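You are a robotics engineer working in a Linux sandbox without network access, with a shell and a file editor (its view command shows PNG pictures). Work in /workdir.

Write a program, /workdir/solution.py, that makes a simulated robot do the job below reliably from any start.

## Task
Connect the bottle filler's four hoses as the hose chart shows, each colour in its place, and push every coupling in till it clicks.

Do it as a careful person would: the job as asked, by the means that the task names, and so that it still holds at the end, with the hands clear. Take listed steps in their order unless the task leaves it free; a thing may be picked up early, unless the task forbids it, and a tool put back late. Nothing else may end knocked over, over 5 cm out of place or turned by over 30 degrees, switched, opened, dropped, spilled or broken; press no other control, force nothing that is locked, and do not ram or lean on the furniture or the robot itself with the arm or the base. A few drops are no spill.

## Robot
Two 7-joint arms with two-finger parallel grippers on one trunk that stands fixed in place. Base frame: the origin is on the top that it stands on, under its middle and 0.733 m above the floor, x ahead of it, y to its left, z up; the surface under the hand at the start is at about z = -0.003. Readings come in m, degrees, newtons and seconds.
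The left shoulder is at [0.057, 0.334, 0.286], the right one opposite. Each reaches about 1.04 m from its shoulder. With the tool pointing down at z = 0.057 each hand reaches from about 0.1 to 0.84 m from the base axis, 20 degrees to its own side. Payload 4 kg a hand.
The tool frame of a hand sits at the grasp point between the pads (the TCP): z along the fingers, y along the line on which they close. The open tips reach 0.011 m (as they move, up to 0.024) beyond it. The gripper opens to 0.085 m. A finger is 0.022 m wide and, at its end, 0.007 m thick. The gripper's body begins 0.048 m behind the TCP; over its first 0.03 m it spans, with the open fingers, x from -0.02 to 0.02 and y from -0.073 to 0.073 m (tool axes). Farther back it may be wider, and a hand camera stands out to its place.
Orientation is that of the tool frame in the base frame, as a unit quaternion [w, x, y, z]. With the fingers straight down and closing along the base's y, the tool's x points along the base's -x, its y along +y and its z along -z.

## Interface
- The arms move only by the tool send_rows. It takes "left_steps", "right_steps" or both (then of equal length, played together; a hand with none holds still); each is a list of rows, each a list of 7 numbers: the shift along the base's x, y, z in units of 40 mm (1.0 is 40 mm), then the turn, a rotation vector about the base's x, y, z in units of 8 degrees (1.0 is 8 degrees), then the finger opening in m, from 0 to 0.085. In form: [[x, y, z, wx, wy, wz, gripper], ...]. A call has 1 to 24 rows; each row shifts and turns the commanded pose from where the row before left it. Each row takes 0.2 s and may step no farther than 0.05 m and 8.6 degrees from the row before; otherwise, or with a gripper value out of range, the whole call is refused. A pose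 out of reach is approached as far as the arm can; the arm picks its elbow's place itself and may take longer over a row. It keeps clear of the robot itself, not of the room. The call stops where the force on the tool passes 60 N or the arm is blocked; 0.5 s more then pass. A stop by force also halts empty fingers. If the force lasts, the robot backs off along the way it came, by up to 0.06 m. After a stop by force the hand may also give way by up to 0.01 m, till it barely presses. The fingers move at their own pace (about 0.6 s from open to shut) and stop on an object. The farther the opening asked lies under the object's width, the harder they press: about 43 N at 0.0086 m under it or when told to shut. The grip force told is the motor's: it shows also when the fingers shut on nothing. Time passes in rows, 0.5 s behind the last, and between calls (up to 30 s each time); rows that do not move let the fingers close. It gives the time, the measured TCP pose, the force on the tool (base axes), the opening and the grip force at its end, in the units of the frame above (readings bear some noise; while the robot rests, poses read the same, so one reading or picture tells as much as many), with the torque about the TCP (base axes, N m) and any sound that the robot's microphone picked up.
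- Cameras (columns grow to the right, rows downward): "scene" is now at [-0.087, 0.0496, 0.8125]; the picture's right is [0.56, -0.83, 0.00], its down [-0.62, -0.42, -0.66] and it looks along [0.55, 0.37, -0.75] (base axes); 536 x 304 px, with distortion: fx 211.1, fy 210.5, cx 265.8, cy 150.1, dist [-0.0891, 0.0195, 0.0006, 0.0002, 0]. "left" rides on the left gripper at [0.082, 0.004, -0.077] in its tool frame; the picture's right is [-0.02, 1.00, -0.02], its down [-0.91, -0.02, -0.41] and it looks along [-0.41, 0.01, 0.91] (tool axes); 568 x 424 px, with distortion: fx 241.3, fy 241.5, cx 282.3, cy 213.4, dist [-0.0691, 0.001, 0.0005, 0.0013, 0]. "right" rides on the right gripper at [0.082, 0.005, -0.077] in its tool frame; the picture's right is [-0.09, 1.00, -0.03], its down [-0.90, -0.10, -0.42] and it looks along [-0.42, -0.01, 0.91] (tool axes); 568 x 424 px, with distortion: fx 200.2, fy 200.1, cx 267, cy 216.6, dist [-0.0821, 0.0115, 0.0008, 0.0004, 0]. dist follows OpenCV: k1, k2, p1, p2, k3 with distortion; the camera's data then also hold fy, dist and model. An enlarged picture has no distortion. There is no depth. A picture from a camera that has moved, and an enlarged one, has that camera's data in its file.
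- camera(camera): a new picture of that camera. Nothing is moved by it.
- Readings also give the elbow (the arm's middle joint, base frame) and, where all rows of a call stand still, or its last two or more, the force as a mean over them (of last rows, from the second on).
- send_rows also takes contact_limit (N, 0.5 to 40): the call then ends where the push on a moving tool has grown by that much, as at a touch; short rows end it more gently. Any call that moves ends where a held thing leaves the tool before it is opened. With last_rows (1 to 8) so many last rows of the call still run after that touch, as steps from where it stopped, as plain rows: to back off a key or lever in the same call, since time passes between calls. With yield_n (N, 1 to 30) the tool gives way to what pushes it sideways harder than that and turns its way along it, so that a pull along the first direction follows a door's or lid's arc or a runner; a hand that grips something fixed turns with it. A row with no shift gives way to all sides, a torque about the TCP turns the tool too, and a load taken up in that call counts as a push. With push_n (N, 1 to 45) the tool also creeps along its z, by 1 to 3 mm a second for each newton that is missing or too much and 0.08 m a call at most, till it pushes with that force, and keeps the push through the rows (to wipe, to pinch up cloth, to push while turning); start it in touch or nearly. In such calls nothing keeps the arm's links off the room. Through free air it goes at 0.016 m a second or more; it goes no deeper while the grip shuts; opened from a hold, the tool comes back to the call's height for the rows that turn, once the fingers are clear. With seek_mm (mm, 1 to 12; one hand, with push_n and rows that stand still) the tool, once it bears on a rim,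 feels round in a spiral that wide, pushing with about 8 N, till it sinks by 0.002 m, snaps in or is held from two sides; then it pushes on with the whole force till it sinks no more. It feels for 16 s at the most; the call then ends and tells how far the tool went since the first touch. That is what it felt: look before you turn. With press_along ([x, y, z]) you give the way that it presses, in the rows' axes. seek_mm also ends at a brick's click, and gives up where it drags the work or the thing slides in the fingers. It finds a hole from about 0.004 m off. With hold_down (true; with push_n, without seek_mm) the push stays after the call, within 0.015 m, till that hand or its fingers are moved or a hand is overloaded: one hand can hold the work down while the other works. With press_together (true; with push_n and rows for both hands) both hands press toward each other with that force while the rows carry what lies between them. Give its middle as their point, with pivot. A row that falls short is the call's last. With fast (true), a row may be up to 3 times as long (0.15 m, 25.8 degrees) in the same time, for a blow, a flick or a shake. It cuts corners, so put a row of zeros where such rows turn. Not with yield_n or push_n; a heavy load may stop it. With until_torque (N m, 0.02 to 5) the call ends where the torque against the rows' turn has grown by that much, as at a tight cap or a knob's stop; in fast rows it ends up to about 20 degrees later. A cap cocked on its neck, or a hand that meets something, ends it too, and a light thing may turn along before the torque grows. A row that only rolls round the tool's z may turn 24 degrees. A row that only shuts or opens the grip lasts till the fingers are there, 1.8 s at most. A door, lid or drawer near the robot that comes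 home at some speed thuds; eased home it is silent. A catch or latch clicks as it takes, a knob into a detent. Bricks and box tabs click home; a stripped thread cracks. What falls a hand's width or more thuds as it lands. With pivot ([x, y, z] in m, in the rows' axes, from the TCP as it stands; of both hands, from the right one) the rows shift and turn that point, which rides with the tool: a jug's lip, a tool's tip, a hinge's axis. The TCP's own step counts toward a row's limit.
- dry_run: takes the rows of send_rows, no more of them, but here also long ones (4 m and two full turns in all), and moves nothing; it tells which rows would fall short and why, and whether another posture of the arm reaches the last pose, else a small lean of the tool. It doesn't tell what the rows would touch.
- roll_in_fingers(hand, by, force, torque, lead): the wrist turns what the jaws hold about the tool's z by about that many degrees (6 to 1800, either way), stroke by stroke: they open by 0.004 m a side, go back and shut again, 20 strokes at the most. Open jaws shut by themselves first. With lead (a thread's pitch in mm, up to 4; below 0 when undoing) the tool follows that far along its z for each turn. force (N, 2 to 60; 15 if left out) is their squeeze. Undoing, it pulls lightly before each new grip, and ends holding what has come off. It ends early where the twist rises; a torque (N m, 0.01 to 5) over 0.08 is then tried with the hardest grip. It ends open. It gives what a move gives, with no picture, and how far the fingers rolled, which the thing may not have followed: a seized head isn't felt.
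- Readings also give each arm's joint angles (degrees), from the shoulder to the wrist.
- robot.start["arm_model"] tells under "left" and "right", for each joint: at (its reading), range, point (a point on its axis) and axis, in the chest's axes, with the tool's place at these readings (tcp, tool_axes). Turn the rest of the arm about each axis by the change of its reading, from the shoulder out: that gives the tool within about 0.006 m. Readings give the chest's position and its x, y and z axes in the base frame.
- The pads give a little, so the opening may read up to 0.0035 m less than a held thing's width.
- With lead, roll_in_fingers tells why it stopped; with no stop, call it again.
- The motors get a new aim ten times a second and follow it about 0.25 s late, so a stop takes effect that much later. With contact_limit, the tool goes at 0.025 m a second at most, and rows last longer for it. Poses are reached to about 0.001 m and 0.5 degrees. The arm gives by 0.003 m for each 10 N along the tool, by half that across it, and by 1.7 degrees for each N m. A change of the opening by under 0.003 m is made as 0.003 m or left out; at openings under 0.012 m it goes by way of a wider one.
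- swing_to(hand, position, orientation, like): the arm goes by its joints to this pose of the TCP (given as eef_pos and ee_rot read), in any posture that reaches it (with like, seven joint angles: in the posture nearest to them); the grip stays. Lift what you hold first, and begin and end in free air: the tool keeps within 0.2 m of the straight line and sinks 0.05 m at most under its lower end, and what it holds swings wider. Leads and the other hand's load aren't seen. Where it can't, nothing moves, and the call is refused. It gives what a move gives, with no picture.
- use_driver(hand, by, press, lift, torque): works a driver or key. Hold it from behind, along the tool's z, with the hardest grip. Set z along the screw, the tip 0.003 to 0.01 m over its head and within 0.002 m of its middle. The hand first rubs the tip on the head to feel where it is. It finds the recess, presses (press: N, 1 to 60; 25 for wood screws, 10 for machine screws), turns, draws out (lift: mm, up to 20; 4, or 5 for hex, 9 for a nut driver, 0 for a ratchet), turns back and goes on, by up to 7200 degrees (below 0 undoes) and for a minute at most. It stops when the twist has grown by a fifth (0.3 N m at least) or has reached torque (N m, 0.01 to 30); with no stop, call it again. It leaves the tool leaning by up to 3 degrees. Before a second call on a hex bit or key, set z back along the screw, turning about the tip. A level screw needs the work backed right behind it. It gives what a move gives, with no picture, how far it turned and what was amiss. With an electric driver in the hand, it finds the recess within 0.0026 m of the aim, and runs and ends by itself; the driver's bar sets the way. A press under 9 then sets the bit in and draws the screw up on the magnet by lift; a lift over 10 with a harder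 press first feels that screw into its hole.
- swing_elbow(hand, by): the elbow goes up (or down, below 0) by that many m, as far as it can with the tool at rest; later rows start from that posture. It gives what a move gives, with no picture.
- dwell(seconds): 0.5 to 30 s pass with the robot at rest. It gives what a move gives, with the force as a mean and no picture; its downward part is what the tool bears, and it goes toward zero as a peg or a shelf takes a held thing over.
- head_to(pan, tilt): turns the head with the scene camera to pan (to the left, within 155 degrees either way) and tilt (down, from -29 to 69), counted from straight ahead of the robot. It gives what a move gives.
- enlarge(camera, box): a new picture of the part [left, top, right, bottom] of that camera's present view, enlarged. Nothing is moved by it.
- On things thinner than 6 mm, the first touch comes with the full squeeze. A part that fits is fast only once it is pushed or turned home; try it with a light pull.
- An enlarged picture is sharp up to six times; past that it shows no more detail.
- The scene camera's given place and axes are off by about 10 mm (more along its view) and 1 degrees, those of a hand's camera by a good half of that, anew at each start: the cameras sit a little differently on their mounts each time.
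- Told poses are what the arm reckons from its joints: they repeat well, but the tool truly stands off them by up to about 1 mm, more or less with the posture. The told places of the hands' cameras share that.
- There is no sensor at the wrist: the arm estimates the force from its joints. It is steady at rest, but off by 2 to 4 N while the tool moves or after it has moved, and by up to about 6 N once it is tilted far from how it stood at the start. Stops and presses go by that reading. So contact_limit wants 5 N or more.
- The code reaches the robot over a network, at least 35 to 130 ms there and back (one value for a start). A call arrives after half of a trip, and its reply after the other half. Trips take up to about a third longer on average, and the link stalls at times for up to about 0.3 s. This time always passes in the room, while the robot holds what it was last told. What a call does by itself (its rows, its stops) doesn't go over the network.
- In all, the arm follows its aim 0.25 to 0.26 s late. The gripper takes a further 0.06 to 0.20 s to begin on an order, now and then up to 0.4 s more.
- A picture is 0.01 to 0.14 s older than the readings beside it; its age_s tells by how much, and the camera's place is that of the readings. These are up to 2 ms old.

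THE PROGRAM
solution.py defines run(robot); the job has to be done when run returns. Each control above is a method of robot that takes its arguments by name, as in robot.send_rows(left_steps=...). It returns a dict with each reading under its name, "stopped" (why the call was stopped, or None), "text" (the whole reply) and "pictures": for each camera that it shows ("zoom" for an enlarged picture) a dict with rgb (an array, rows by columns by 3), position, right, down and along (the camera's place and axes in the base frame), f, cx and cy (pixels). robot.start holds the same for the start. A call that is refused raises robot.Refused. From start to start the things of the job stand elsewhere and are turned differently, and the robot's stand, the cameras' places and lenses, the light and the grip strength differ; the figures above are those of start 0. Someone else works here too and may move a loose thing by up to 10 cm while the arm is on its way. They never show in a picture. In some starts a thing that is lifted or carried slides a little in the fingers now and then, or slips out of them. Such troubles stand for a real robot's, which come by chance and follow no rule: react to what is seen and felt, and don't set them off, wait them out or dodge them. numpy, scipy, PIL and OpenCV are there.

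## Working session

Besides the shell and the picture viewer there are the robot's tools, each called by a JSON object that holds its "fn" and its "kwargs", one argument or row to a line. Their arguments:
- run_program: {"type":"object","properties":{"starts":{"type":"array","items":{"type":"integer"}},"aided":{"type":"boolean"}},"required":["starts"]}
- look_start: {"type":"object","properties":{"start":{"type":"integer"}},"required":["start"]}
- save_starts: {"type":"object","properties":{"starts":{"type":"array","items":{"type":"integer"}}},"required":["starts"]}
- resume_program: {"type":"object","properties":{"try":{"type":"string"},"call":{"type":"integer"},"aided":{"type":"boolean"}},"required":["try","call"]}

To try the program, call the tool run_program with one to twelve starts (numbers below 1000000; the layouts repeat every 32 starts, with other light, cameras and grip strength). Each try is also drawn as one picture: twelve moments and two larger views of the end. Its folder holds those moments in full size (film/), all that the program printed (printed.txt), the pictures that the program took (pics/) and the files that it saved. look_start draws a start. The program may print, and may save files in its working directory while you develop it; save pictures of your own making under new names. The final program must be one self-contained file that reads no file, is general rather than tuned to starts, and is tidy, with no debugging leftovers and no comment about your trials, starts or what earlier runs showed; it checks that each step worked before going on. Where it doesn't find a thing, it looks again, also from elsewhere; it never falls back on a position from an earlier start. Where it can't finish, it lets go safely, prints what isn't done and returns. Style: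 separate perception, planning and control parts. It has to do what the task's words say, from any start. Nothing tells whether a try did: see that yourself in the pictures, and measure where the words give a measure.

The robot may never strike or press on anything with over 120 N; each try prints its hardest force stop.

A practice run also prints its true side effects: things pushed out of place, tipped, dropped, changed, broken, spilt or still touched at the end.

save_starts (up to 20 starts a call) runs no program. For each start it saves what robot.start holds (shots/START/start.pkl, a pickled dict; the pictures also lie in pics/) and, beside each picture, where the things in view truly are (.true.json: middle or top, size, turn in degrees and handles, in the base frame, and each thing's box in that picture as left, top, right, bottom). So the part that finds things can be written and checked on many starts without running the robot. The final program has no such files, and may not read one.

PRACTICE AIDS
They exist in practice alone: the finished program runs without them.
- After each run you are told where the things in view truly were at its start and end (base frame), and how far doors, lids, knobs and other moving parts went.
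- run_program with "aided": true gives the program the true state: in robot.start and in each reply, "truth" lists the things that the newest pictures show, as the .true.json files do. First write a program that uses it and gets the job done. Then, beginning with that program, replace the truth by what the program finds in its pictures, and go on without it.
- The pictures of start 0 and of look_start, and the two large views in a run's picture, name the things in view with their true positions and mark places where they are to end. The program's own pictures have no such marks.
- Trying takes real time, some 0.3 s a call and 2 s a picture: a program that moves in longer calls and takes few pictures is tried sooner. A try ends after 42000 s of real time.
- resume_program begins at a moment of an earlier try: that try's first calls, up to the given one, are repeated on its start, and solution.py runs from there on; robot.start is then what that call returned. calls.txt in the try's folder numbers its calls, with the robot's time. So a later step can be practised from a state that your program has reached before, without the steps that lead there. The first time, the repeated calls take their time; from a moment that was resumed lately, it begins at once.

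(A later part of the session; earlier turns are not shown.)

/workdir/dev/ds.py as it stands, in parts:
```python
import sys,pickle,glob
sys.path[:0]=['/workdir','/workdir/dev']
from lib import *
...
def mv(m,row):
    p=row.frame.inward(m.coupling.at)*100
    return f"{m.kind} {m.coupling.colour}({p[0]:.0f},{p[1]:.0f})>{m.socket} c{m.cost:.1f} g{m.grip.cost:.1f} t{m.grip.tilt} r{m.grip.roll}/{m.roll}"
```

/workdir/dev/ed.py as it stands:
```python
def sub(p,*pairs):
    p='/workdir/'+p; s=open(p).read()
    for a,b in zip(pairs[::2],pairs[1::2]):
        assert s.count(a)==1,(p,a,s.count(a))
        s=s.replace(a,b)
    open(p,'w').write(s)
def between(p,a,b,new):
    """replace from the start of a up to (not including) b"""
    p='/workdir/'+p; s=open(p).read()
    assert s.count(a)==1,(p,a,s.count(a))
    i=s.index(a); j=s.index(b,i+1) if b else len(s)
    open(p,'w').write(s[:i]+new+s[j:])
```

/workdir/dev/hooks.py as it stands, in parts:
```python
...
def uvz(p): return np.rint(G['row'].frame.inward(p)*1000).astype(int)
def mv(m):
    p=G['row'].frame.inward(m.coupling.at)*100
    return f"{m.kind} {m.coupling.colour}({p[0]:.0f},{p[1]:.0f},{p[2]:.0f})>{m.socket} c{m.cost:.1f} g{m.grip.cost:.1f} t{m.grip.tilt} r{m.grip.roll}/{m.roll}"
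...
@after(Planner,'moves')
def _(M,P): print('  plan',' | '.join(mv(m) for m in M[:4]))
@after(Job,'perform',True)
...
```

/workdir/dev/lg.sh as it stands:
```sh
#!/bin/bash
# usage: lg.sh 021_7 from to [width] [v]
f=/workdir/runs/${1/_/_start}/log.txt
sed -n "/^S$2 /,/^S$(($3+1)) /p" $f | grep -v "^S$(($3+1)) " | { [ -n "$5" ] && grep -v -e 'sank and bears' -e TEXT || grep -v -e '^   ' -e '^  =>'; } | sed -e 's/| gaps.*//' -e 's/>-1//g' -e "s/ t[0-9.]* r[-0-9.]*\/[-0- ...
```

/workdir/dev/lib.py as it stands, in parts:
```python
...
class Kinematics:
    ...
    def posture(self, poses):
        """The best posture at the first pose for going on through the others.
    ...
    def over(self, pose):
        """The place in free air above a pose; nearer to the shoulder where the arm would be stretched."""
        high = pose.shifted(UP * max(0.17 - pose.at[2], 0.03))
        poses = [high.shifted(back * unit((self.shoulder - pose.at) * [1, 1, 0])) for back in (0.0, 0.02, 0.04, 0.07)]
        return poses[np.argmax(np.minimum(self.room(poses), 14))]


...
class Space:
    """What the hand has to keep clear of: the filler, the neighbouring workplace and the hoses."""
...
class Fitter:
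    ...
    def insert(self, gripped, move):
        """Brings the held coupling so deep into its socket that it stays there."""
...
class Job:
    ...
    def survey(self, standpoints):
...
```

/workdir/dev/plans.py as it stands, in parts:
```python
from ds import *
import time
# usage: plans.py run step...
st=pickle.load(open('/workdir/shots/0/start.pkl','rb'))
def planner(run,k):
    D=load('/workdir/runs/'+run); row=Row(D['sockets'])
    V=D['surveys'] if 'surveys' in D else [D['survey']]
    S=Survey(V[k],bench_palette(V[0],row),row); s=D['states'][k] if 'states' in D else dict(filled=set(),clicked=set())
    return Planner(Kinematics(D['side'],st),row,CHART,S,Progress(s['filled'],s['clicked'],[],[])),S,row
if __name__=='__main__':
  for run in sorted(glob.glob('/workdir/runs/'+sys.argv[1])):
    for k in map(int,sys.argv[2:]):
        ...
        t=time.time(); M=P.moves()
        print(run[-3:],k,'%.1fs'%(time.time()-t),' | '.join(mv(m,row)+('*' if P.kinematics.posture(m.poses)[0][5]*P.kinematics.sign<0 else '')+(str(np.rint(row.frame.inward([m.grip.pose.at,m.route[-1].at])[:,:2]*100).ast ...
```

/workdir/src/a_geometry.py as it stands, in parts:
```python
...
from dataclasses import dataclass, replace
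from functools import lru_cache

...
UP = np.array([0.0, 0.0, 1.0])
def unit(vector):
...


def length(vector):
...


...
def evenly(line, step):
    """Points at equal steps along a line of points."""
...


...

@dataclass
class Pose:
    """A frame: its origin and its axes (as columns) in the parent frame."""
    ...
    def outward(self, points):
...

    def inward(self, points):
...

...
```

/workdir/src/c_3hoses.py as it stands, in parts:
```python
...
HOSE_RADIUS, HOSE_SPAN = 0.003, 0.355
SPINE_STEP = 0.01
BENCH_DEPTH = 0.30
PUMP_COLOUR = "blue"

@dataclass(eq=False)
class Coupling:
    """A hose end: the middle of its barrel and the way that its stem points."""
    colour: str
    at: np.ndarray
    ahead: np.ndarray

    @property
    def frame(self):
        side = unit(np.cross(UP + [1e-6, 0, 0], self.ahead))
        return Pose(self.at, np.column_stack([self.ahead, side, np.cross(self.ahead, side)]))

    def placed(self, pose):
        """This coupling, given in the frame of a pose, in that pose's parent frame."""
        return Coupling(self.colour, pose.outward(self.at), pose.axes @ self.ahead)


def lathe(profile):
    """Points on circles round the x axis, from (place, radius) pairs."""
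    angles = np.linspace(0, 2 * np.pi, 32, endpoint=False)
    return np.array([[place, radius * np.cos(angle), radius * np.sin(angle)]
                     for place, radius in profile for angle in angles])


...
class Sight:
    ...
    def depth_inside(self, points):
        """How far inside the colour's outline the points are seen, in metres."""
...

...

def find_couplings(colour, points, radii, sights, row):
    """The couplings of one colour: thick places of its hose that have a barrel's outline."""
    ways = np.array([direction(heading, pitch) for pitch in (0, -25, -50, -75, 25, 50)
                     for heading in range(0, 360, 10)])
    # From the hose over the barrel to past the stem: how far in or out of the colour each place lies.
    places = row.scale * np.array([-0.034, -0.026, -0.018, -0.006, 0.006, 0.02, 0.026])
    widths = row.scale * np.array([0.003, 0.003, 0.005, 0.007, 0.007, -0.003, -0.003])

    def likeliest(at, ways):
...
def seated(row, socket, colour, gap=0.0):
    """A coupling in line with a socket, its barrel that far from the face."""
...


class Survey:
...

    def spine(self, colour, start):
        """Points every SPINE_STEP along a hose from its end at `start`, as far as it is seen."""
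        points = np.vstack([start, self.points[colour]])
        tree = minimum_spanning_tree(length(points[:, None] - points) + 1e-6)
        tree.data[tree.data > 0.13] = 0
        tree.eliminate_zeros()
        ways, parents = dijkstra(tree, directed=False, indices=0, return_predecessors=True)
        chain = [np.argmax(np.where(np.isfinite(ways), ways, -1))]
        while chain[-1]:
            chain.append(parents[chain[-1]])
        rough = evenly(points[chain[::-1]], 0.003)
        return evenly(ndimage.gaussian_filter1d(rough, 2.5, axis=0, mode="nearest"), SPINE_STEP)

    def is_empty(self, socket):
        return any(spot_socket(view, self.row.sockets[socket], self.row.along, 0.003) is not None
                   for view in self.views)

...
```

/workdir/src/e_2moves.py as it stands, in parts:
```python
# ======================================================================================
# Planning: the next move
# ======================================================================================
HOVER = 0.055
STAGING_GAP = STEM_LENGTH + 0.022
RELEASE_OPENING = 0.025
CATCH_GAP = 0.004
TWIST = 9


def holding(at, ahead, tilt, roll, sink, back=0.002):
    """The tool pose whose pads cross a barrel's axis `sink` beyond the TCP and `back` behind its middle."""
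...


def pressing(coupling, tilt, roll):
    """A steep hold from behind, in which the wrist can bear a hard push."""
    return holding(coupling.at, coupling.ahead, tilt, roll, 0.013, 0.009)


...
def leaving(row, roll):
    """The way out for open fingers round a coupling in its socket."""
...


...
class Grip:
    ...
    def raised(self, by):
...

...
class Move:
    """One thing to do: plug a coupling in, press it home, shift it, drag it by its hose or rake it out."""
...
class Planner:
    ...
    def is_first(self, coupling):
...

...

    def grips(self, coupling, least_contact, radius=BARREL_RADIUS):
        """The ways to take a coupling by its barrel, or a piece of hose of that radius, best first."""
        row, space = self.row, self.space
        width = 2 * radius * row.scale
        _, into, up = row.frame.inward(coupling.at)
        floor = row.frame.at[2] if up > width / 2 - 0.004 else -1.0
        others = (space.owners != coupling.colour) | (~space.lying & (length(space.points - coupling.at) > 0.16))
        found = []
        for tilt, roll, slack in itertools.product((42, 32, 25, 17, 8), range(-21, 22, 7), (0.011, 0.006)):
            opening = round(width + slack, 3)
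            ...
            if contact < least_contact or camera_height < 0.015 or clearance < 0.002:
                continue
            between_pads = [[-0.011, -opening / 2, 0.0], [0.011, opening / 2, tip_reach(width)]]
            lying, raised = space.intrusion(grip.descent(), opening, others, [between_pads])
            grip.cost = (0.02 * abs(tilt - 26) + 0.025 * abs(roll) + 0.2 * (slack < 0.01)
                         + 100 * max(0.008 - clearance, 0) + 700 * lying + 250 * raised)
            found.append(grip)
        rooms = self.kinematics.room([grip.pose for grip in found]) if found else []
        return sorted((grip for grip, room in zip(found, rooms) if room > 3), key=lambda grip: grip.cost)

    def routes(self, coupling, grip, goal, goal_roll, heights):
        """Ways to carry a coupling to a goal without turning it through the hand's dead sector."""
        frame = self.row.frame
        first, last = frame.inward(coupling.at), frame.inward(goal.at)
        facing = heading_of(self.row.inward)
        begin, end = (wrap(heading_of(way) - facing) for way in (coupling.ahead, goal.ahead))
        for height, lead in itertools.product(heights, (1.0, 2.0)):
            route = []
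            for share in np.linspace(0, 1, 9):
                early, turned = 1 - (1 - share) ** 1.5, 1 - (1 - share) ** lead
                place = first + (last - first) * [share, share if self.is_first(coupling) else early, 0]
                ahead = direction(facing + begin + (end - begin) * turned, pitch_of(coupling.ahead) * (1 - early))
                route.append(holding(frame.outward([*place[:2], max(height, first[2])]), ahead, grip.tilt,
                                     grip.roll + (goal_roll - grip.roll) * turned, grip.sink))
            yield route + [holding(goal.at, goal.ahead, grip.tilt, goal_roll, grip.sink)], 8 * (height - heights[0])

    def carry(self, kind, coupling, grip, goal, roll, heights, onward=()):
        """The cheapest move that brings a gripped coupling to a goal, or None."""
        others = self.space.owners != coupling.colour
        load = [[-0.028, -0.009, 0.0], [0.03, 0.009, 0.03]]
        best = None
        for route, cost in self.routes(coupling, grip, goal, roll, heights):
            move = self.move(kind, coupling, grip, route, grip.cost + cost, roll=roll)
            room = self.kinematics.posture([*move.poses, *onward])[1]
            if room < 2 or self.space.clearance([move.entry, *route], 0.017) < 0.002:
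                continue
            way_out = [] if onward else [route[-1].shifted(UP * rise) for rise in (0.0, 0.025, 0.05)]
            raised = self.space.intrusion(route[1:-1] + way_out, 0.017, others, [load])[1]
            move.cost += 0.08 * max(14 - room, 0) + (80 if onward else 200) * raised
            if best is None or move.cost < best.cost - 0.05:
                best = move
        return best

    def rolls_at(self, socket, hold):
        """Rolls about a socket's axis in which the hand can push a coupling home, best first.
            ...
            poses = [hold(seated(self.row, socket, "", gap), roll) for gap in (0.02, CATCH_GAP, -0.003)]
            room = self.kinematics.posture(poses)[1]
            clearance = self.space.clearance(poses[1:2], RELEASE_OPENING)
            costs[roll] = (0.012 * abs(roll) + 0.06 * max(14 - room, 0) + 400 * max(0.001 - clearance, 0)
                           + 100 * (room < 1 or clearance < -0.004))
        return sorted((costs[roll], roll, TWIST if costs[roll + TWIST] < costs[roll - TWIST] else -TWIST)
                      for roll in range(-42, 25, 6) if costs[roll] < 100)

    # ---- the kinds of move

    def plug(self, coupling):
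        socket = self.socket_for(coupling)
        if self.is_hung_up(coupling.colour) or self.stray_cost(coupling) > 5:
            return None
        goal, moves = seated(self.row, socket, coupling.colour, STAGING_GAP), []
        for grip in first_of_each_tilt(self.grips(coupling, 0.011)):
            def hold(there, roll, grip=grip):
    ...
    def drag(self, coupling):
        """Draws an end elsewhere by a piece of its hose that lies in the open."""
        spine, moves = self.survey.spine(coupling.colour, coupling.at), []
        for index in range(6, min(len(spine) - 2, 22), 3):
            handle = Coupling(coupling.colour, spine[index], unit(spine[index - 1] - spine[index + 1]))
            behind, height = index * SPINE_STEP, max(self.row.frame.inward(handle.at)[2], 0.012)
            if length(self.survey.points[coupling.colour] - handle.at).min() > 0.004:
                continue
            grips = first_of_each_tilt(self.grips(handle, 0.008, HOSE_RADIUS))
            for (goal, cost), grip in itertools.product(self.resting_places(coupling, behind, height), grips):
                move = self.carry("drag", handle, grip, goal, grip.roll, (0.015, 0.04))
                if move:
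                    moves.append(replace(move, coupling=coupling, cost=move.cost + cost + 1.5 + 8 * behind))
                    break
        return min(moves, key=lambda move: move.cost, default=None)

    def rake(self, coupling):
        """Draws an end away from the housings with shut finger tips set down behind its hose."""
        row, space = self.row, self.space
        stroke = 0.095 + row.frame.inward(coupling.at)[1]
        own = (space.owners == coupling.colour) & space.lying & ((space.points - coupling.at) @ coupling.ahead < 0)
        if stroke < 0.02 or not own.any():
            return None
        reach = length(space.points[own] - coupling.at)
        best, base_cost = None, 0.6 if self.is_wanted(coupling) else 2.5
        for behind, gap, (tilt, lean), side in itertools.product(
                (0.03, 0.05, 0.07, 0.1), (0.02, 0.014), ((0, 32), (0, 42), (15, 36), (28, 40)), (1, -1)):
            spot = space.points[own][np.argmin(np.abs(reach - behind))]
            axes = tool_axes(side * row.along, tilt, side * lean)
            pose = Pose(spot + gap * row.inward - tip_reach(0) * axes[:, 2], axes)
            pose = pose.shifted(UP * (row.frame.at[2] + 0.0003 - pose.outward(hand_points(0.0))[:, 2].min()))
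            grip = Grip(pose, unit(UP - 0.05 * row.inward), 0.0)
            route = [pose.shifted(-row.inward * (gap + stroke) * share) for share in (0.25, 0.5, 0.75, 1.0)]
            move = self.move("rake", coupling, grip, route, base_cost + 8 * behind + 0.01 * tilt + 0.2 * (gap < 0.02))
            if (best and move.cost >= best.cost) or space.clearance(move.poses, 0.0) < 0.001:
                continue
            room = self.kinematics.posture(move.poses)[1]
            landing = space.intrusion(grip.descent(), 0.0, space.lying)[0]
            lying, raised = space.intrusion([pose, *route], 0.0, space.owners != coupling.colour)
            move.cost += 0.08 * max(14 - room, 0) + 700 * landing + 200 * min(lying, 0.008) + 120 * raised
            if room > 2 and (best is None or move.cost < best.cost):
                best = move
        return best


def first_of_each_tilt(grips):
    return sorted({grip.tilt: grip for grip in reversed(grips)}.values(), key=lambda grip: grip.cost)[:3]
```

View /workdir/tmp/b.png

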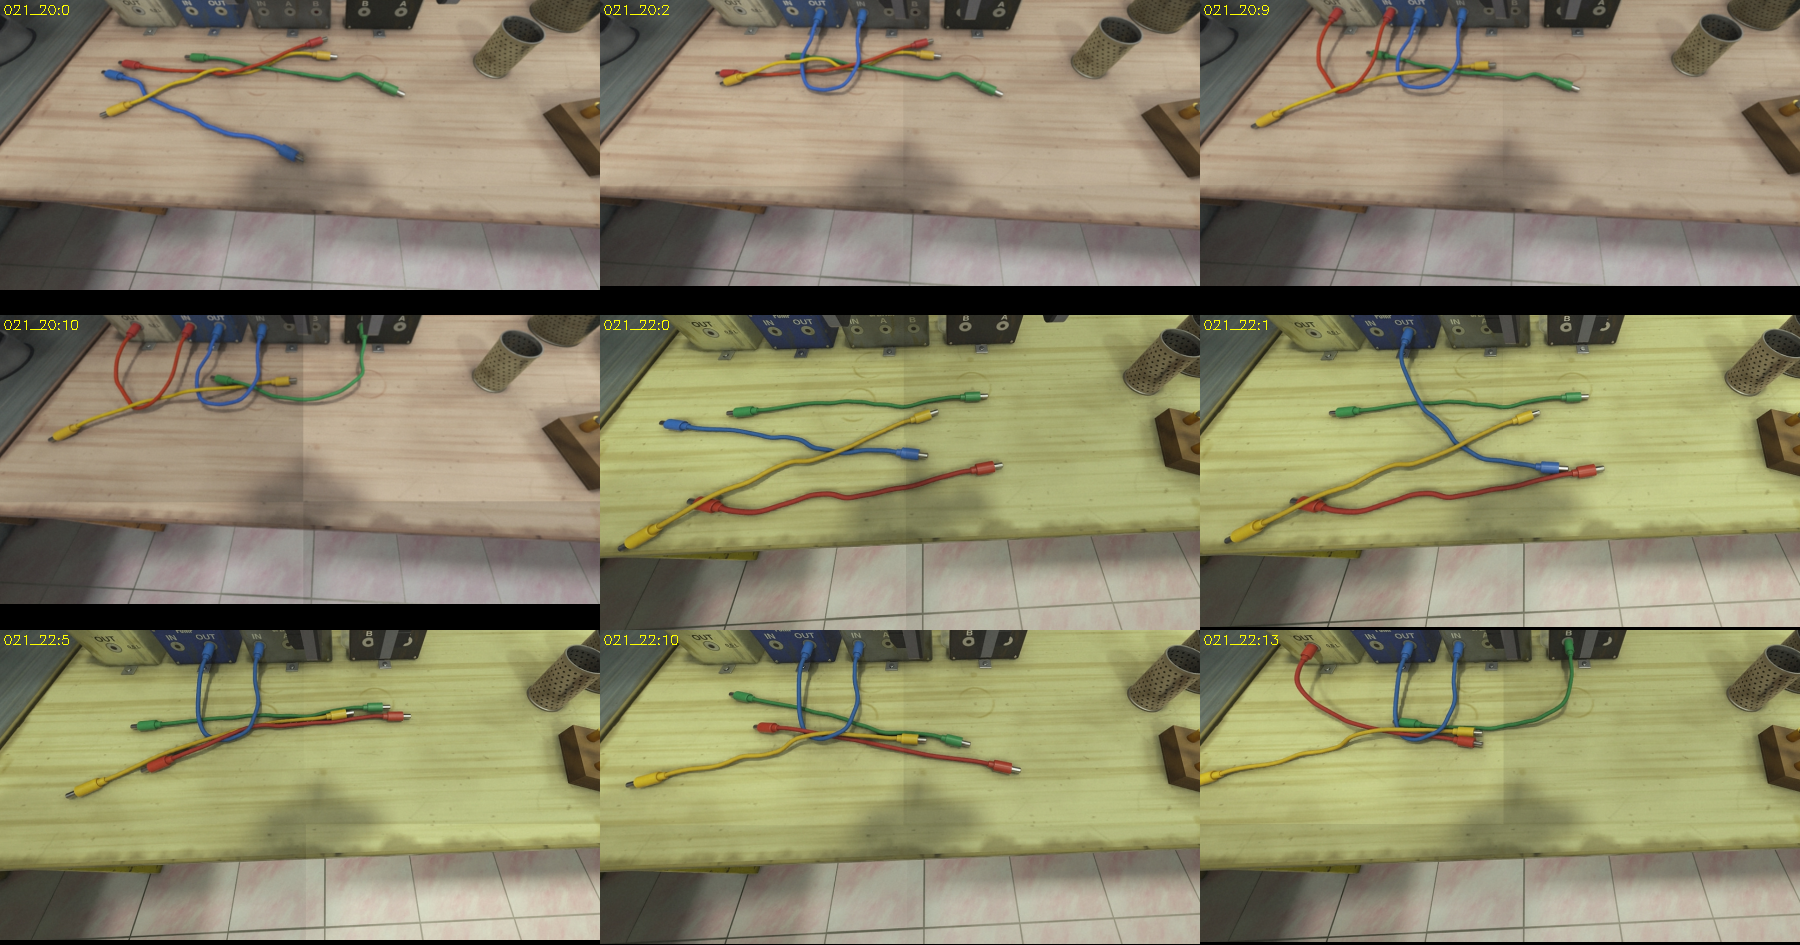

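```bash
cd /workdir && mkdir -p old && cp -r src old/src_021 && git mv 2>/dev/null; mv src/e_2moves.py src/e_3moves.py && cat > src/e_2outlook.py <<'EOF'
# ======================================================================================
# Planning: the trouble ahead
# ======================================================================================
# Costs are in one loose unit throughout: 1.5 is an extra move, 3 means that trouble is likely.

@dataclass(eq=False)
class Lie:
    """How a hose lies: places in the row's frame from its tail to its head, the end to be handled.

    `plugged` counts the ends in sockets, the tail first; `snags` are known extra costs of taking either end.
    """
    colour: str
    line: np.ndarray
    plugged: int = 0
    snags: tuple = (0.0, 0.0)

    def reversed(self):
        return replace(self, line=self.line[::-1], snags=self.snags[::-1])

    def crosses(self, other):
        return length(self.line[:, None, :2] - other.line[:, :2]).min() < CROSSING

    def hindrance(self, place):
        """How much this hose is in the way of a hand that picks an end up at a place."""
        gaps = length(self.line[:, :2] - place[:2]) - np.interp(self.line[:, 2], [0.012, 0.035], [0.018, 0.036])
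        fenced = self.plugged == 2 and cv2.pointPolygonTest(np.float32(self.line[:, :2] * 1000),
                                                            (place[:2] * 1000).tolist(), False) > 0
        return max(np.interp(gaps.min(), [0.0, 0.025], [3.0, 0.0]), 2.0 * fenced)


class Outlook:
    """A rough forecast of how moves leave the hoses, and of the trouble that then remains."""

    def __init__(self, row, chart, lies, stacked):
        self.chart, self.lies, self.stacked = chart, {lie.colour: lie for lie in lies}, stacked
        self.sockets = row.frame.inward(row.sockets)

    # ---- how moves leave a hose

    def sockets_for(self, lie):
        """The sockets of a hose's head and tail; each end takes its own side, which makes a plain loop."""
        low, high = (socket for socket, due in enumerate(self.chart) if due == lie.colour)
        if lie.plugged:
            leads_up = lie.line[0, 0] < self.sockets[[low, high], 0].mean()
        else:
            leads_up = lie.line[-1, 0] > lie.line[-12, 0]
        return (high, low) if leads_up else (low, high)

    def trail(self, colour, anchor, other, bend):
        """A hose that runs from one socket in an arc toward the side of its other one."""
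        ways = np.arange(0, HOSE_SPAN, LINE_STEP)
        angles = np.radians(bend) * np.sign(other - anchor) * (1 - (1 - ways / HOSE_SPAN) ** 2)
        places = self.sockets[anchor, :2] + LINE_STEP * np.column_stack([np.sin(angles), -np.cos(angles)]).cumsum(0)
        return Lie(colour, np.column_stack([places, np.interp(ways, [0.06, 0.27], [0.05, 0.005])]), 1)

    def plugged(self, lie):
        """A hose once its head is in."""
        head, tail = self.sockets_for(lie)
        first, last = self.sockets[[head, tail], 0]
        if not lie.plugged:
            bearing = np.degrees(np.arctan2(np.sign(last - first) * (lie.line[0, 0] - first), -lie.line[0, 1]))
            return self.trail(lie.colour, head, tail, np.clip(1.5 * bearing - 20, 50, 110))
        angles, depth = np.linspace(0, np.pi, 60), 0.195 - 0.25 * abs(last - first)
        return Lie(lie.colour, np.column_stack([first + (last - first) * (1 - np.cos(angles)) / 2,
                                                -depth * np.sin(angles), 0.05 - 0.025 * np.sin(angles)]), 2)

    @staticmethod
    def drawn(lie, goal):
        """A loose hose once its head has been drawn to a place on the bench; it follows like a rod."""
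        tail, span = lie.line[0, :2], max(length(lie.line[-1] - lie.line[0]), HOSE_SPAN - 0.02)
        for head in np.linspace(lie.line[-1, :2], goal, 6):
            tail = head - span * unit(head - tail)
        return Lie(lie.colour, evenly(np.array([[*goal, 0.005], [*tail, 0.005]]), LINE_STEP)[::-1])

    def rearrangements(self, lie):
        """Other ways in which a hose can be laid by its head, each with its risk."""
        if lie.plugged:
            head, tail = self.sockets_for(lie)
            others = [self.trail(lie.colour, tail, head, bend) for bend in range(48, 105, 7)]
        else:
            others = [self.drawn(lie, goal) for goal in itertools.product(np.arange(-0.06, 0.55, 0.04),
                                                                          np.arange(-0.26, -0.07, 0.045))]
        for other in others:
            travel, tail = length(other.line[-1] - lie.line[-1]), other.line[0]
            pushed = max((lie.line[0] - tail) @ unit(other.line[-1] - tail), 0)
            astray = length(tail[:2] - np.clip(tail[:2], [-0.06, -0.25], [0.52, -0.03])) * (pushed > 0.02)
            if travel > 0.05:
                yield other, 1.5 * travel + 8 * pushed + 100 * astray + 0.4 * self.burden(lie)

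    # ---- the trouble with them

    def lies_on(self, upper, lower, moved=None):
        was_above, was_below = (pair in self.stacked for pair in itertools.permutations((upper.colour, lower.colour)))
        if moved not in (upper, lower):
            return was_above
        return (was_above or (upper is moved and not was_below)) and upper.crosses(lower)

    @staticmethod
    def weight(upper):
        """Cost of lifting a hose from under this one, which may be threaded into its loop or swept off the bench."""
        return 2.5 + 4.0 * (not upper.plugged and upper.line[:, 1].min() < 0.025 - BENCH_DEPTH)

    def burden(self, lie):
        return sum(self.weight(upper) for upper in self.lies.values() if upper.plugged < 2 and self.lies_on(upper, lie))

    @staticmethod
    def site_cost(place):
        """How hard an end is to pick up close to the housings or far out."""
        return np.interp(place[1], [-0.075, -0.045], [0, 3]) + 60 * max(abs(place[0] - 0.24) - 0.3, 0)

    def reach_cost(self, lie):
        """The rough cost of picking a hose's head up as things lie now."""
        return self.site_cost(lie.line[-1]) + sum(other.hindrance(lie.line[-1]) for other in self.lies.values()
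                                                  if other.colour != lie.colour)

    def tail_cost(self, lie):
        """Cost of a loose hose's tail hanging behind the housings, or ending far out once the head is in."""
        if lie.plugged:
            return 0.0
        rest = self.trail(lie.colour, *self.sockets_for(lie), 70).line[-1, 0]
        return 45 * max(abs(rest - 0.25) - 0.21, 0) + 100 * max(lie.line[:, 1].max(), 0)

    @lru_cache(maxsize=64)
    def ways(self, lie):
        """The ways to finish a hose: their own costs, and the places where its ends are picked up, with weights."""
        found = []
        for led in [lie] if lie.plugged else [lie, lie.reversed()]:
            spots = [(led.line[-1], 1.0)] + ([] if led.plugged else [(self.plugged(led).line[-1], 0.45)])
            found.append((led.snags[-1] + self.site_cost(led.line[-1]) + self.tail_cost(led), spots))
        return found

    @lru_cache(maxsize=64)
    def finished(self, lie):
        return lie if lie.plugged == 2 else self.finished(self.plugged(lie))

    @lru_cache(maxsize=256)
    def clashes(self, lie, other):
        """For each way to finish a hose, how much another hose hinders it."""
        return np.array([sum(weight * other.hindrance(place) for place, weight in spots) for _, spots in self.ways(lie)])

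    def trouble(self, moved=None):
        """The cost of finishing all hoses in the best order, with one of them moved."""
        lies = [moved if moved and moved.colour == colour else lie for colour, lie in self.lies.items()]
        waiting = [lie for lie in lies if lie.plugged < 2]
        burdens = {(upper, lower): self.weight(upper) * (2 - lower.plugged) * self.lies_on(upper, lower, moved)
                   for upper, lower in itertools.permutations(waiting, 2)}

        @lru_cache(maxsize=None)
        def least(left):
            return min((cost(lie, left) + least(left - {lie}) for lie in left), default=0.0)

        def cost(lie, left):
            hindered = sum(self.clashes(lie, other) + burdens[other, lie] if other in left
                           else self.clashes(lie, self.finished(other)) for other in lies if other is not lie)
            return np.min(np.array([own for own, _ in self.ways(lie)]) + hindered)

        return least(frozenset(waiting))


EOF
cat > src/f_choice.py <<'EOF'
# ======================================================================================
# Planning: the next move
# ======================================================================================

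@dataclass
class Progress:
    """The sockets that hold a coupling, those where it has clicked, all moves made and the failed ones."""
    filled: set
    clicked: set
    moves: list
    setbacks: list

    def grudge(self, kind, coupling):
        """Extra cost of a move that has failed at this place, or that rearranges a hose yet again."""
        failures = sum(old.kind == kind and length(old.coupling.at - coupling.at) < 0.03 for old in self.setbacks)
        repeats = sum(0.5 + 0.5 * (old.kind == kind) for old in self.moves
                      if old.socket < 0 and old.coupling.colour == coupling.colour)
        return 2.0 * failures + repeats * (kind not in ("plug", "press"))


class Planner:
    """Weighs the moves that are open now, each by its own risk and by the trouble that it leaves."""

    EXTRA_MOVE = {"rake": 1.0, "shift": 1.5, "drag": 1.7}

    def __init__(self, kinematics, row, chart, survey, progress):
        self.row, self.chart, self.progress = row, chart, progress
        self.motions = Motions(kinematics, row, Space(row, survey, progress.filled))
        hoses = survey.hoses([seated(row, socket, chart[socket]) for socket in progress.filled])
        lies = [Lie(hose.colour, row.frame.inward(hose.line), hose.plugged) for hose in hoses]
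        self.outlook = Outlook(row, chart, lies, survey.stacked(hoses))
        # Each loose end, as the head of its hose.
        self.heads = [(hose, lie) for hose, lie in zip(hoses, lies) if hose.plugged < 2]
        self.heads += [(hose.reversed(), lie.reversed()) for hose, lie in self.heads if not hose.plugged]

    def moves(self):
        """The moves that have been worked out, best first."""
        moves = self.plugs() + self.presses()
        for least_cost, plan in sorted(self.helps(), key=lambda pair: pair[0]):
            if any(move.cost <= least_cost for move in moves):
                break
            moves += [replace(move, cost=move.cost + least_cost) for move in filter(None, [plan()])]
        return sorted(moves, key=lambda move: move.cost)

    def plugs(self):
        """A move for each end that can be plugged in; notes in the outlook where that is harder than it seems."""
        outlook, found, snags = self.outlook, [], {}
        for hose, lie in self.heads:
            move = hose.head.seen and self.motions.plug(hose, outlook.sockets_for(lie)[0])
            risk = move.cost + self.progress.grudge("plug", hose.head) if move else 6.0
            snags[hose.colour] = (max(risk - outlook.reach_cost(lie), 0), *snags.get(hose.colour, ()))
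            if move:
                found.append((move, risk + outlook.burden(lie) + outlook.tail_cost(lie) + 0.3 * (not lie.plugged), lie))
        for colour, pair in snags.items():
            outlook.lies[colour].snags = pair
        return [replace(move, cost=cost + outlook.trouble(outlook.plugged(lie))) for move, cost, lie in found]

    def presses(self):
        moves = [self.motions.press(seated(self.row, socket, self.chart[socket], CATCH_GAP), socket)
                 for socket in self.progress.filled - self.progress.clicked]
        return [replace(move, cost=self.outlook.trouble() - 3 + self.progress.grudge("press", move.coupling))
                for move in filter(None, moves)]

    def helps(self):
        """Moves that make the rest easier: the least that each can cost, and the call that works it out."""
        outlook, motions = self.outlook, self.motions
        for hose, lie in self.heads:
            extra = {kind: cost + self.progress.grudge(kind, hose.head) for kind, cost in self.EXTRA_MOVE.items()}
            along, into, _ = lie.line[-1]
            if into > 0.02 - RAKE_DEPTH:
                bowed = lie.line - np.linspace(0, 1, len(lie.line))[:, None] ** 2 * [0, into + RAKE_DEPTH + 0.015, 0]
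                yield extra["rake"] + outlook.trouble(Lie(lie.colour, bowed, lie.plugged)), partial(motions.rake, hose)
            chosen = []
            for cost, other in sorted(((risk + outlook.trouble(other), other)
                                       for other, risk in outlook.rearrangements(lie)), key=lambda pair: pair[0]):
                if len(chosen) < 4 and all(length(other.line[-1] - head) > 0.05 for head in chosen):
                    chosen.append(other.line[-1])
                    for kind in ("shift", "drag"):
                        yield extra[kind] + cost, partial(getattr(motions, kind), hose, self.row.frame.outward(other.line))


EOF
cat > tmp/e.py <<'EOF'
import sys; sys.path.insert(0,'/workdir/dev')
from ed import *
M='src/e_3moves.py'; H='src/c_3hoses.py'
sub('src/a_geometry.py','import lru_cache','import lru_cache, partial')
sub('src/f_choice.py','            along, into, _ = lie.line[-1]\n','            into = lie.line[-1, 1]\n')
sub(H,'SPINE_STEP = 0.01\n','LINE_STEP, CROSSING = 0.005, 0.006\n','''    """A hose end: the middle of its barrel and the way that its stem points."""
    colour: str
    at: np.ndarray
    ahead: np.ndarray
''','''    """A hose end: the middle of its barrel and the way that its stem points; if not seen, only guessed."""
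    colour: str
    at: np.ndarray
    ahead: np.ndarray
    seen: bool = True
''','def lathe(profile):','''@dataclass(eq=False)
class Hose:
    """Points every LINE_STEP from a hose's tail to its head, and how many ends are in sockets, the tail first."""
    colour: str
    line: np.ndarray
    tail: Coupling
    head: Coupling
    plugged: int

    def reversed(self):
        return replace(self, line=self.line[::-1], tail=self.head, head=self.tail)


def lathe(profile):''','def find_couplings(','''def thread(points, first, last=None):
    """A smooth line through scattered points, from one place to another or as far as the points lead."""
    points = np.vstack([first, points] + ([] if last is None else [last]))
    tree = minimum_spanning_tree(length(points[:, None] - points) + 1e-6)
    if last is None:
        tree.data[tree.data > 0.13] = 0
        tree.eliminate_zeros()
    ways, parents = dijkstra(tree, directed=False, indices=0, return_predecessors=True)
    chain = [np.argmax(np.where(np.isfinite(ways), ways, -1)) if last is None else len(points) - 1]
    while chain[-1]:
        chain.append(parents[chain[-1]])
    rough = evenly(points[chain[::-1]], 0.003)
    return evenly(np.vstack([first, ndimage.gaussian_filter1d(rough, 2.0, axis=0), points[chain[0]]]), LINE_STEP)


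def guessed_end(colour, line, beyond=0.0):
    ahead = unit((line[-1] - line[-8]) * [1, 1, 0])
    return Coupling(colour, line[-1] + beyond * ahead, ahead, seen=False)


def find_couplings(''')
between(H,'    def spine(','    def is_empty(','''    def hoses(self, plugs):
        """The hoses that are seen, given the couplings that are known to be in sockets."""
        found, count = [], round(HOSE_SPAN / LINE_STEP)
        for colour, points in self.points.items():
            fixed = [plug for plug in plugs if plug.colour == colour]
            ends = fixed + [coupling for coupling in self.couplings if coupling.colour == colour
                            and all(length(coupling.at - plug.at) > 0.02 for plug in plugs)]
            if len(points) < 20:
                continue
            first = ends[0].at if ends else thread(points, points[0])[-1]
            line = thread(points, first, ends[1].at) if len(ends) > 1 else thread(points, first)[:count]
            if len(line) < count / 4:
                continue
            ends = ends or [guessed_end(colour, line[::-1])]
            if len(ends) == 1:
                ends.append(guessed_end(colour, line, LINE_STEP * (count - len(line))))
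                line = evenly(np.vstack([line, ends[1].at]), LINE_STEP)
            found.append(Hose(colour, line, ends[0], ends[1], len(fixed)))
        return found

    def stacked(self, hoses):
        """Pairs of colours where the first hose crosses over the second: it is higher, and seen unbroken."""
        def exposure(hose, crossing):
            near = hose.line[length(hose.line - crossing) < 0.016]
            return crossing[2] + np.mean([np.clip(sight.depth_inside(evenly(near, 0.002)).min(), -0.003, 0.002)
                                          for sight in self.sights[hose.colour]])

        pairs = set()
        for one, other in itertools.combinations(hoses, 2):
            apart = length(one.line[:, None, :2] - other.line[:, :2])
            least = apart.min(1)
            for index in np.flatnonzero((least < CROSSING) & (least == ndimage.minimum_filter1d(least, 11))):
                above = exposure(one, one.line[index]) > exposure(other, other.line[apart[index].argmin()])
                pairs.add((one.colour, other.colour) if above else (other.colour, one.colour))
        return pairs

''')
sub(M,'# Planning: the next move','# Planning: grips and routes','TWIST = 9\n','TWIST = 9\nRAKE_DEPTH = 0.095\n')
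between(M,'@dataclass\nclass Progress','    def grips(self','''class Motions:
    """Works out single moves: the grip, the route and how risky they are."""

    def __init__(self, kinematics, row, space):
        self.kinematics, self.row, self.space = kinematics, row, space

    def move(self, kind, coupling, grip, route, cost, **seating):
        return Move(kind, coupling, self.kinematics.over(grip.raised(HOVER)), grip, route, cost, **seating)

    @lru_cache(maxsize=128)
''')
sub(M,'def routes(self, coupling, grip, goal, goal_roll, heights):','def routes(self, coupling, grip, goal, goal_roll, heights, tethered):',
'share if self.is_first(coupling) else early','early if tethered else share',
'def carry(self, kind, coupling, grip, goal, roll, heights, onward=()):','def carry(self, kind, coupling, grip, goal, roll, heights, onward=(), tethered=False):',
'self.routes(coupling, grip, goal, roll, heights)','self.routes(coupling, grip, goal, roll, heights, tethered)',
'''        return sorted((grip for grip, room in zip(found, rooms) if room > 3), key=lambda grip: grip.cost)
''','''        found = sorted((grip for grip, room in zip(found, rooms) if room > 3), key=lambda grip: -grip.cost)
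        return sorted({grip.tilt: grip for grip in found}.values(), key=lambda grip: grip.cost)[:3]
''','"""The ways to take a coupling by its barrel, or a piece of hose of that radius, best first."""','"""The best grips, of different tilts, on a coupling\'s barrel or on a piece of hose of that radius."""')
between(M,'    # ---- the kinds of move','        for behind, gap, (tilt, lean)','''    def plug(self, hose, socket):
        """Brings a hose's head to a socket."""
        row, moves = self.row, []
        goal, heights = seated(row, socket, hose.colour, STAGING_GAP), (row.height, row.height + 0.035)
        for grip in self.grips(hose.head, 0.011):
            def hold(there, roll, grip=grip):
                return holding(there.at, there.ahead, grip.tilt, roll, grip.sink)

            for cost, roll, twist in self.rolls_at(socket, hold)[:3]:
                move = self.carry("plug", hose.head, grip, goal, roll, heights,
                                  [hold(seated(row, socket, hose.colour), roll)], hose.plugged)
                if move:
                    moves.append(replace(move, socket=socket, twist=twist, cost=move.cost + cost))
                    break
        return cheapest(moves)

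    def press(self, coupling, socket):
        """Takes hold of a coupling that is in its socket but has not clicked."""
        ways = [(cost + 0.05 * (48 - tilt), tilt, roll, twist) for tilt in (48, 41, 34)
                for cost, roll, twist in self.rolls_at(socket, partial(pressing, tilt))]
        if not ways:
            return None
        cost, tilt, roll, twist = min(ways)
        grip = Grip(pressing(tilt, coupling, roll), leaving(self.row, roll), RELEASE_OPENING, tilt, roll)
        return self.move("press", coupling, grip, [], cost, socket=socket, roll=roll, twist=twist)

    def shift(self, hose, line):
        """Lays a hose along a line, holding it by its head."""
        goal = Coupling(hose.colour, line[-2] + 0.013 * UP, unit((line[-1] - line[-3]) * [1, 1, 0]))
        grips = self.grips(hose.head, 0.006) if hose.head.seen else []
        return cheapest(self.carry("shift", hose.head, grip, goal, grip.roll, (0.03, 0.06)) for grip in grips)

    @lru_cache(maxsize=8)
    def handles(self, hose):
        """The best holds on the hose behind a head: how many points back, the piece of hose and the grip."""
        own, found = self.space.points[self.space.owners == hose.colour], []
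        for back, sense in itertools.product(range(11, min(len(hose.line) - 3, 45), 6), (1, -1)):
            piece = Coupling(hose.colour, hose.line[-back], sense * unit(hose.line[2 - back] - hose.line[-2 - back]))
            if length(own - piece.at).min() < 0.004:
                found += [(back, piece, replace(grip, cost=grip.cost + 7 * LINE_STEP * back))
                          for grip in self.grips(piece, 0.008, HOSE_RADIUS)[:2]]
        return sorted(found, key=lambda handle: handle[-1].cost)[:6]

    def drag(self, hose, line):
        """Draws a hose onto a line, holding a piece of it that lies in the open."""
        moves = []
        for back, piece, grip in self.handles(hose):
            at, ahead = line[-1 - back], unit((line[1 - back] - line[-3 - back]) * [1, 1, 0])
            sense = np.sign(piece.ahead @ (hose.line[2 - back] - piece.at))
            goal = Coupling(hose.colour, np.array([*at[:2], max(at[2], piece.at[2]) + 0.008]), sense * ahead)
            # The end beyond the hand lags behind, so a short drag does nothing.
            if length(line[-1] - hose.head.at) > 0.04 + 0.4 * LINE_STEP * back:
                moves.append(self.carry("drag", piece, grip, goal, grip.roll, (0.03, 0.05)))
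        return cheapest(replace(move, coupling=hose.head) for move in filter(None, moves))

    def rake(self, hose):
        """Draws a head away from the housings with shut finger tips set down behind its hose."""
        row, space, coupling = self.row, self.space, hose.head
        stroke = RAKE_DEPTH + row.frame.inward(coupling.at)[1]
        own = (space.owners == coupling.colour) & space.lying & ((space.points - coupling.at) @ coupling.ahead < 0)
        if not own.any():
            return None
        reach, best = length(space.points[own] - coupling.at), None
''')
sub(M,'base_cost + 8 * behind','8 * behind','def pressing(coupling, tilt, roll):','def pressing(tilt, coupling, roll):')
between(M,'def first_of_each_tilt',None,'''def cheapest(moves):
    return min(filter(None, moves), key=lambda move: move.cost, default=None)


''')
sub('dev/plans.py','P.kinematics.posture(m.poses)[0][5]*P.kinematics.sign','P.motions.kinematics.posture(m.poses)[0][5]*P.motions.kinematics.sign',"' | '.join(mv(m,row)","'T%.1f'%P.outlook.trouble(),' '.join(a[0]+'/'+b[0] for a,b in sorted(P.outlook.stacked) if P.outlook.lies[a].plugged<2),'::',' | '.join(mv(m,row)")
sub('dev/ds.py','''f"{m.kind} {m.coupling.colour}({p[0]:.0f},{p[1]:.0f})>{m.socket} c{m.cost:.1f} g{m.grip.cost:.1f} t{m.grip.tilt} r{m.grip.roll}/{m.roll}"''','''f"{m.kind[:2]} {m.coupling.colour[0]}({p[0]:.0f},{p[1]:.0f}){m.socket if m.socket>=0 else ''} c{m.cost:.1f} g{m.grip.cost:.1f}"''')
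sub('dev/hooks.py',"def _(M,P): print('  plan',' | '.join(mv(m) for m in M[:4]))","def _(M,P): print('  plan',' | '.join(mv(m)+(str(uvz(m.route[-1].at)[:2]//10) if m.kind in('shift','drag') else '') for m in M[:3]),'T%.1f'%P.outlook.trouble(),' '.join(a[0]+'/'+b[0] for a,b in sorted(P.outlook.stacked) if P.outlook.lies[a].plugged<2))")
EOF
python3 tmp/e.py && ./build.sh dev/hooks.py && cd dev && sed -i 's/M\[:4\]/M[:3]/' plans.py && python3 plans.py '021*' 0 | cut -c1-250
```

```text
1969 solution.py
rt1 0 6.1s T12.0 b/r :: ra g(38,-6) c8.5 g0.0 | sh g(38,-6) c9.0 g1.1[ 37  -6  45 -26] | dr g(38,-6) c9.5 g1.3[ 33  -5  41 -24]
t16 0 5.2s T4.8 b/y r/b :: sh g(40,-9) c4.6 g0.0[ 39  -9  52 -12] | pl r(5,-30)0 c6.3 g0.0 | pl g(40,-9)6 c7.7 g0.0
t17 0 11.1s T14.0 g/b g/y :: dr y(52,-16) c10.1 g0.6[ 44 -11  46 -20] | dr g(43,-4) c10.8 g1.0[ 37  -6  39 -16] | dr g(43,-4) c10.8 g1.0[37 -6 43 -9]
t18 0 6.1s T7.7 g/y r/b :: sh y(37,-5) c6.2 g0.3[ 36  -6  52 -26] | dr y(37,-5) c6.6 g0.6[ 32  -8  48 -24] | pl g(45,-10)6 c6.7 g0.0
t19 0 9.4s T14.6 y/g :: sh g(28,-18) c4.3 g0.1[ 27 -17  53 -25] | dr g(28,-18) c4.6 g0.4[ 24 -14  50 -21] | dr g(25,12) c5.3 g1.0[ 22  -3   9 -28]
t20 0 6.3s T16.4 g/y r/g r/y y/b y/r :: sh y(36,-7) c9.3 g0.4[ 35  -7  52 -22] | dr y(36,-7) c13.0 g3.9[ 16 -10  32 -18] | pl y(36,-7)7 c15.3 g0.4
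t21 0 4.8s T9.1 g/y y/g :: sh y(35,-7) c4.5 g0.2[ 35  -7  52 -21] | pl g(45,-11)6 c9.3 g0.0 | pl r(-4,-22)0 c9.4 g0.0
t22 0 5.4s T10.0 y/b y/r :: sh g(8,-13) c8.6 g0.0[ 10 -13  -4 -26] | pl g(44,-11)6 c11.5 g0.0 | pl y(4,-29)4 c12.9 g0.0
t23 0 9.3s T11.1 y/g :: dr y(36,-1) c9.2 g1.6[ 21  -7  39 -18] | dr y(36,-1) c9.3 g1.6[ 21  -7  35 -21] | dr y(36,-1) c9.4 g1.6[ 21  -7  11 -17]
t29 0 4.6s T10.4 b/r r/b r/g y/g :: sh b(44,-24) c6.3 g0.0[ 43 -24  52 -26] | pl y(35,-16)7 c10.5 g0.1 | pl r(-1,-10)0 c10.7 g0.0
rt6 0 5.6s T3.3 b/y g/y :: pl b(-2,-17)2 c3.6 g0.0 | pl r(-0,-24)0 c4.7 g0.0 | pl g(41,-8)6 c5.7 g0.0
rt7 0 4.8s T13.2 b/r r/b :: sh b(36,-21) c8.9 g0.0[ 35 -21  44 -22] | ra y(52,-3) c9.2 g0.0 | pl g(30,-15)6 c13.5 g0.0
```

```bash
cd /workdir/dev && (python3 plans.py 021_start7 3 10 11 13; python3 plans.py 021_start22 1 5 13 19) | cut -c1-250 & cd /workdir/dev; (python3 plans.py 021_start20 2 9 10 19;  python3 plans.py 017_start5 7 9 11; python3 plans.py 017_start6 8 12) | cut -c1-250 > ../tmp/o.txt; wait; cat ../tmp/o.txt; ./lg.sh 021_16 6 7 150 v; ./lg.sh 021_21 5 8 150 v;  ./lg.sh 021_6 5 5 150 v
```

```text
rt7 3 6.1s T8.4 b/r r/b :: sh r(9,-23) c5.6 g0.0[  9 -23   3 -22] | sh r(43,-28) c5.6 g0.0[ 42 -27  48 -26] | pl g(30,-15)6 c8.7 g0.0
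rt7 10 6.8s T7.5  :: sh g(29,-15) c4.3 g0.5[ 28 -16  49 -22] | sh g(29,-15) c4.4 g0.5[ 28 -16  53 -26] | sh g(29,-15) c4.4 g0.5[ 28 -16  45 -26]
rt7 11 10.4s T9.5  :: sh g(29,-16) c7.3 g2.0[ 28 -17  44 -26] | sh g(29,-16) c7.3 g2.0[ 28 -17  48 -22] | sh g(29,-16) c7.4 g2.0[ 28 -17  52 -26]
rt7 13 11.9s T8.5  :: dr y(26,-16) c5.0 g0.6[ 33 -16  36 -23] | dr g(29,-17) c5.9 g1.0[ 14 -18  27 -20] | dr g(29,-17) c6.0 g1.0[ 14 -18  31 -23]
t22 1 7.2s T12.4 b/g y/b :: sh g(44,-12) c10.0 g0.0[ 43 -12  52  -8] | dr r(10,-26) c10.1 g0.6[ 16 -27   0 -26] | dr r(10,-26) c10.1 g0.6[ 16 -27   0 -18]
t22 5 18.8s T13.5 r/b r/y y/b :: sh y(38,-12) c11.2 g3.5[ 37 -12  52 -21] | sh r(47,-12) c11.3 g2.1[ 46 -13  33 -18] | sh r(47,-12) c11.3 g2.1[ 46 -13  33 -26]
t22 13 5.9s T11.8 r/b y/b y/r :: dr g(18,-13) c9.4 g1.0[ 30 -14  32 -18] | dr g(18,-13) c9.5 g1.0[ 30 -14  35 -20] | pl y(-7,-21)4 c11.7 g0.0
t22 19 12.6s T12.5 r/b y/b y/r :: dr g(18,-13) c10.6 g1.2*[ 33 -14  34 -17] | dr g(18,-13) c10.7 g1.2*[ 33 -14  36 -18] | dr r(25,-15) c10.9 g1.2[  9 -16   7 -17]
t20 2 7.9s T21.1 g/y r/g r/y y/r :: sh r(36,-4) c8.3 g0.8[ 35  -5  52 -22] | dr r(36,-4) c9.7 g1.9[ 29  -8  46 -20] | dr r(2,-12) c10.8 g2.4[ 13 -11   6  -7]
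t20 9 9.9s T7.3 g/y y/b y/r :: sh g(43,-13) c5.4 g0.0[ 42 -13  53 -21] | sh g(43,-13) c5.4 g0.0[ 42 -13  49 -25] | dr y(29,-10) c6.4 g0.8[ 18 -12  30 -24]
t20 10 13.6s T9.6 g/y y/b y/r :: dr g(18,-9) c6.4 g0.8[ 29 -13  30 -17] | dr g(18,-9) c6.5 g0.8*[ 29 -13  32 -19] | sh y(29,-9) c6.5 g0.7[ 29 -10  41 -26]
t20 19 7.4s T11.0 g/y y/b :: dr g(21,-16) c6.5 g0.6[ 30 -18  29 -21] | dr g(21,-16) c6.6 g0.6*[ 30 -18  32 -23] | pl g(21,-16)5 c11.0 g6.7
rt5 7 7.7s T8.4 y/g :: sh y(50,-25) c5.3 g0.1[ 48 -25  52  -8] | dr y(21,-5) c5.4 g1.0[ 32 -15  29 -23] | dr y(21,-5) c5.5 g1.0[ 32 -15  25 -26]
rt5 9 9.0s T14.5 y/g :: dr y(24,-11) c7.9 g0.6[ 29 -12  32 -21] | dr y(24,-11) c8.0 g0.6*[ 29 -12  35 -24] | dr g(35,-12) c8.9 g2.4[ 19 -10  35 -20]
rt5 11 11.2s T12.4 y/g :: dr y(24,-13) c6.6 g1.2[ 40 -13  42 -17] | dr y(24,-13) c6.6 g1.4[ 37 -14  39 -17] | dr g(34,-12) c9.4 g3.3[ 15 -14  27 -21]
rt6 8 6.4s T5.9 b/y :: pl b(42,-9)3 c2.1 g1.9 | dr b(42,-9) c2.8 g0.8[ 32 -14  29 -18] | dr b(42,-9) c2.9 g0.8[ 32 -14  27 -20]
rt6 12 5.3s T6.0  :: pl b(43,-15)3 c2.2 g1.9 | dr b(43,-15) c2.6 g0.8[ 35 -17  32 -20] | dr b(43,-15) c2.7 g0.8[ 35 -17  29 -22]
S6 t480 y(44,-34,-2)h-121p-31 
  plan plug yellow(44,-34,-2)>4 c2.7 g0.0
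   close 11 m0.46 d [2.9 0.6 0. ] dp 1 dh -11 true-found [-1.6  0.7  1.4]
  => FAIL [2, 3, 5, 6, 7] [2, 3, 5, 6, 7]
S7 t529 y(44,-34,-2)h-121p-32 
  plan plug yellow(44,-34,-2)>4 c2.7 g0.0
   close 12 m0.49 d [ 3.1 -0.  -0. ] dp 0 dh -11 true-found [-2.   1.   1.4]
  => FAIL [2, 3, 5, 6, 7] [2, 3, 5, 6, 7]
S5 t420 y(7,-12)h160 
  plan shift yellow(7,-11) c7.1 g0.4 | drag yellow(7,-11) c8.7 g0.2 | drag yellow(40,-11) c9.4 g3.8 | drag green(17,-11) c11.8 g4.2
   close 10 m1.00 d [-0.5 -0.3 -0. ] dp -0 dh 1 true-found [ 0.2 -0.7 -0.9]
   shut 14.7 of 15.3 [-1.  1.  1.]
   STOP stopped in row 17 (right hand): the arm was blocked [  30 -149   85] [ 6.1  7.9 -3.8]
   touch short 3.9
  => FAIL [0, 1, 2, 3, 6] [0, 1, 2, 3, 6]
S6 t474 y(2,-14)h172 y(36,-7)h27 g(15,-14)h-177 
  plan drag green(15,-14) c6.7 g0.4 | shift green(15,-14) c7.3 g2.6 | plug yellow(36,-7)>7 c8.1 g0.0 | plug green(15,-14)>5 c14.9 g4.8
   shut 3.9 of 15.3 [1. 0. 1.]
  => ok [0, 1, 2, 3, 6] [0, 1, 2, 3, 6]
S7 t532 y(6,-14)h153 y(38,-9)h42 g(18,-18)h-174 
  plan shift green(18,-19) c4.2 g1.8 | drag green(18,-19) c5.0 g0.4 | plug yellow(38,-9)>7 c6.8 g0.0 | plug green(18,-19)>5 c10.6 g4.4
   close 11 m1.00 d [-0.5  0.2 -0. ] dp 0 dh 0 true-found [ 0.8  0.  -0.7]
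   STOP stopped in row 1 (right hand): the force on the tool passed its limit at 60 N (the readings are from after the stop) [ 192 -194   36] [ 1.79 -
   shut 0.0 of 15.3 [ 2. -1.  4.]
  => FAIL [0, 1, 2, 3, 6] [0, 1, 2, 3, 6]
S8 t578 y(38,-10)h40 y(8,-15)h145p-8 g(18,-18)h-178 
  plan drag green(18,-18) c3.7 g0.4 | shift green(18,-18) c4.3 g2.9 | plug yellow(38,-10)>7 c7.9 g0.2 | plug green(18,-18)>5 c8.9 g4.8
   shut 3.9 of 15.3 [0. 1. 2.]
  => ok [0, 1, 2, 3, 6] [0, 1, 2, 3, 6]
S5 t410 b(43,-11)h22 y(56,-16)h-16 y(21,-6)h164 
  plan shift blue(43,-11) c4.5 g0.8 | drag blue(43,-11) c4.7 g0.0 | plug blue(43,-11)>3 c7.1 g3.0 | plug yellow(56,-16)>7 c9.1 g0.4
   close 10 m0.85 d [ 0.2  0.4 -0. ] dp -0 dh -0 true-found [ 0.9 -0.6 -0.8]
   touch short 1.0
   shut 15.6 of 16.8 [-1.  0.  0.]
   STOP stopped in row 17 (right hand): the arm was blocked [ 393 -156   81] [-1.4  4.9 -1.1]
   touch short 6.4
  => FAIL [0, 1, 2, 5, 6] [0, 1, 2, 5, 6]
```

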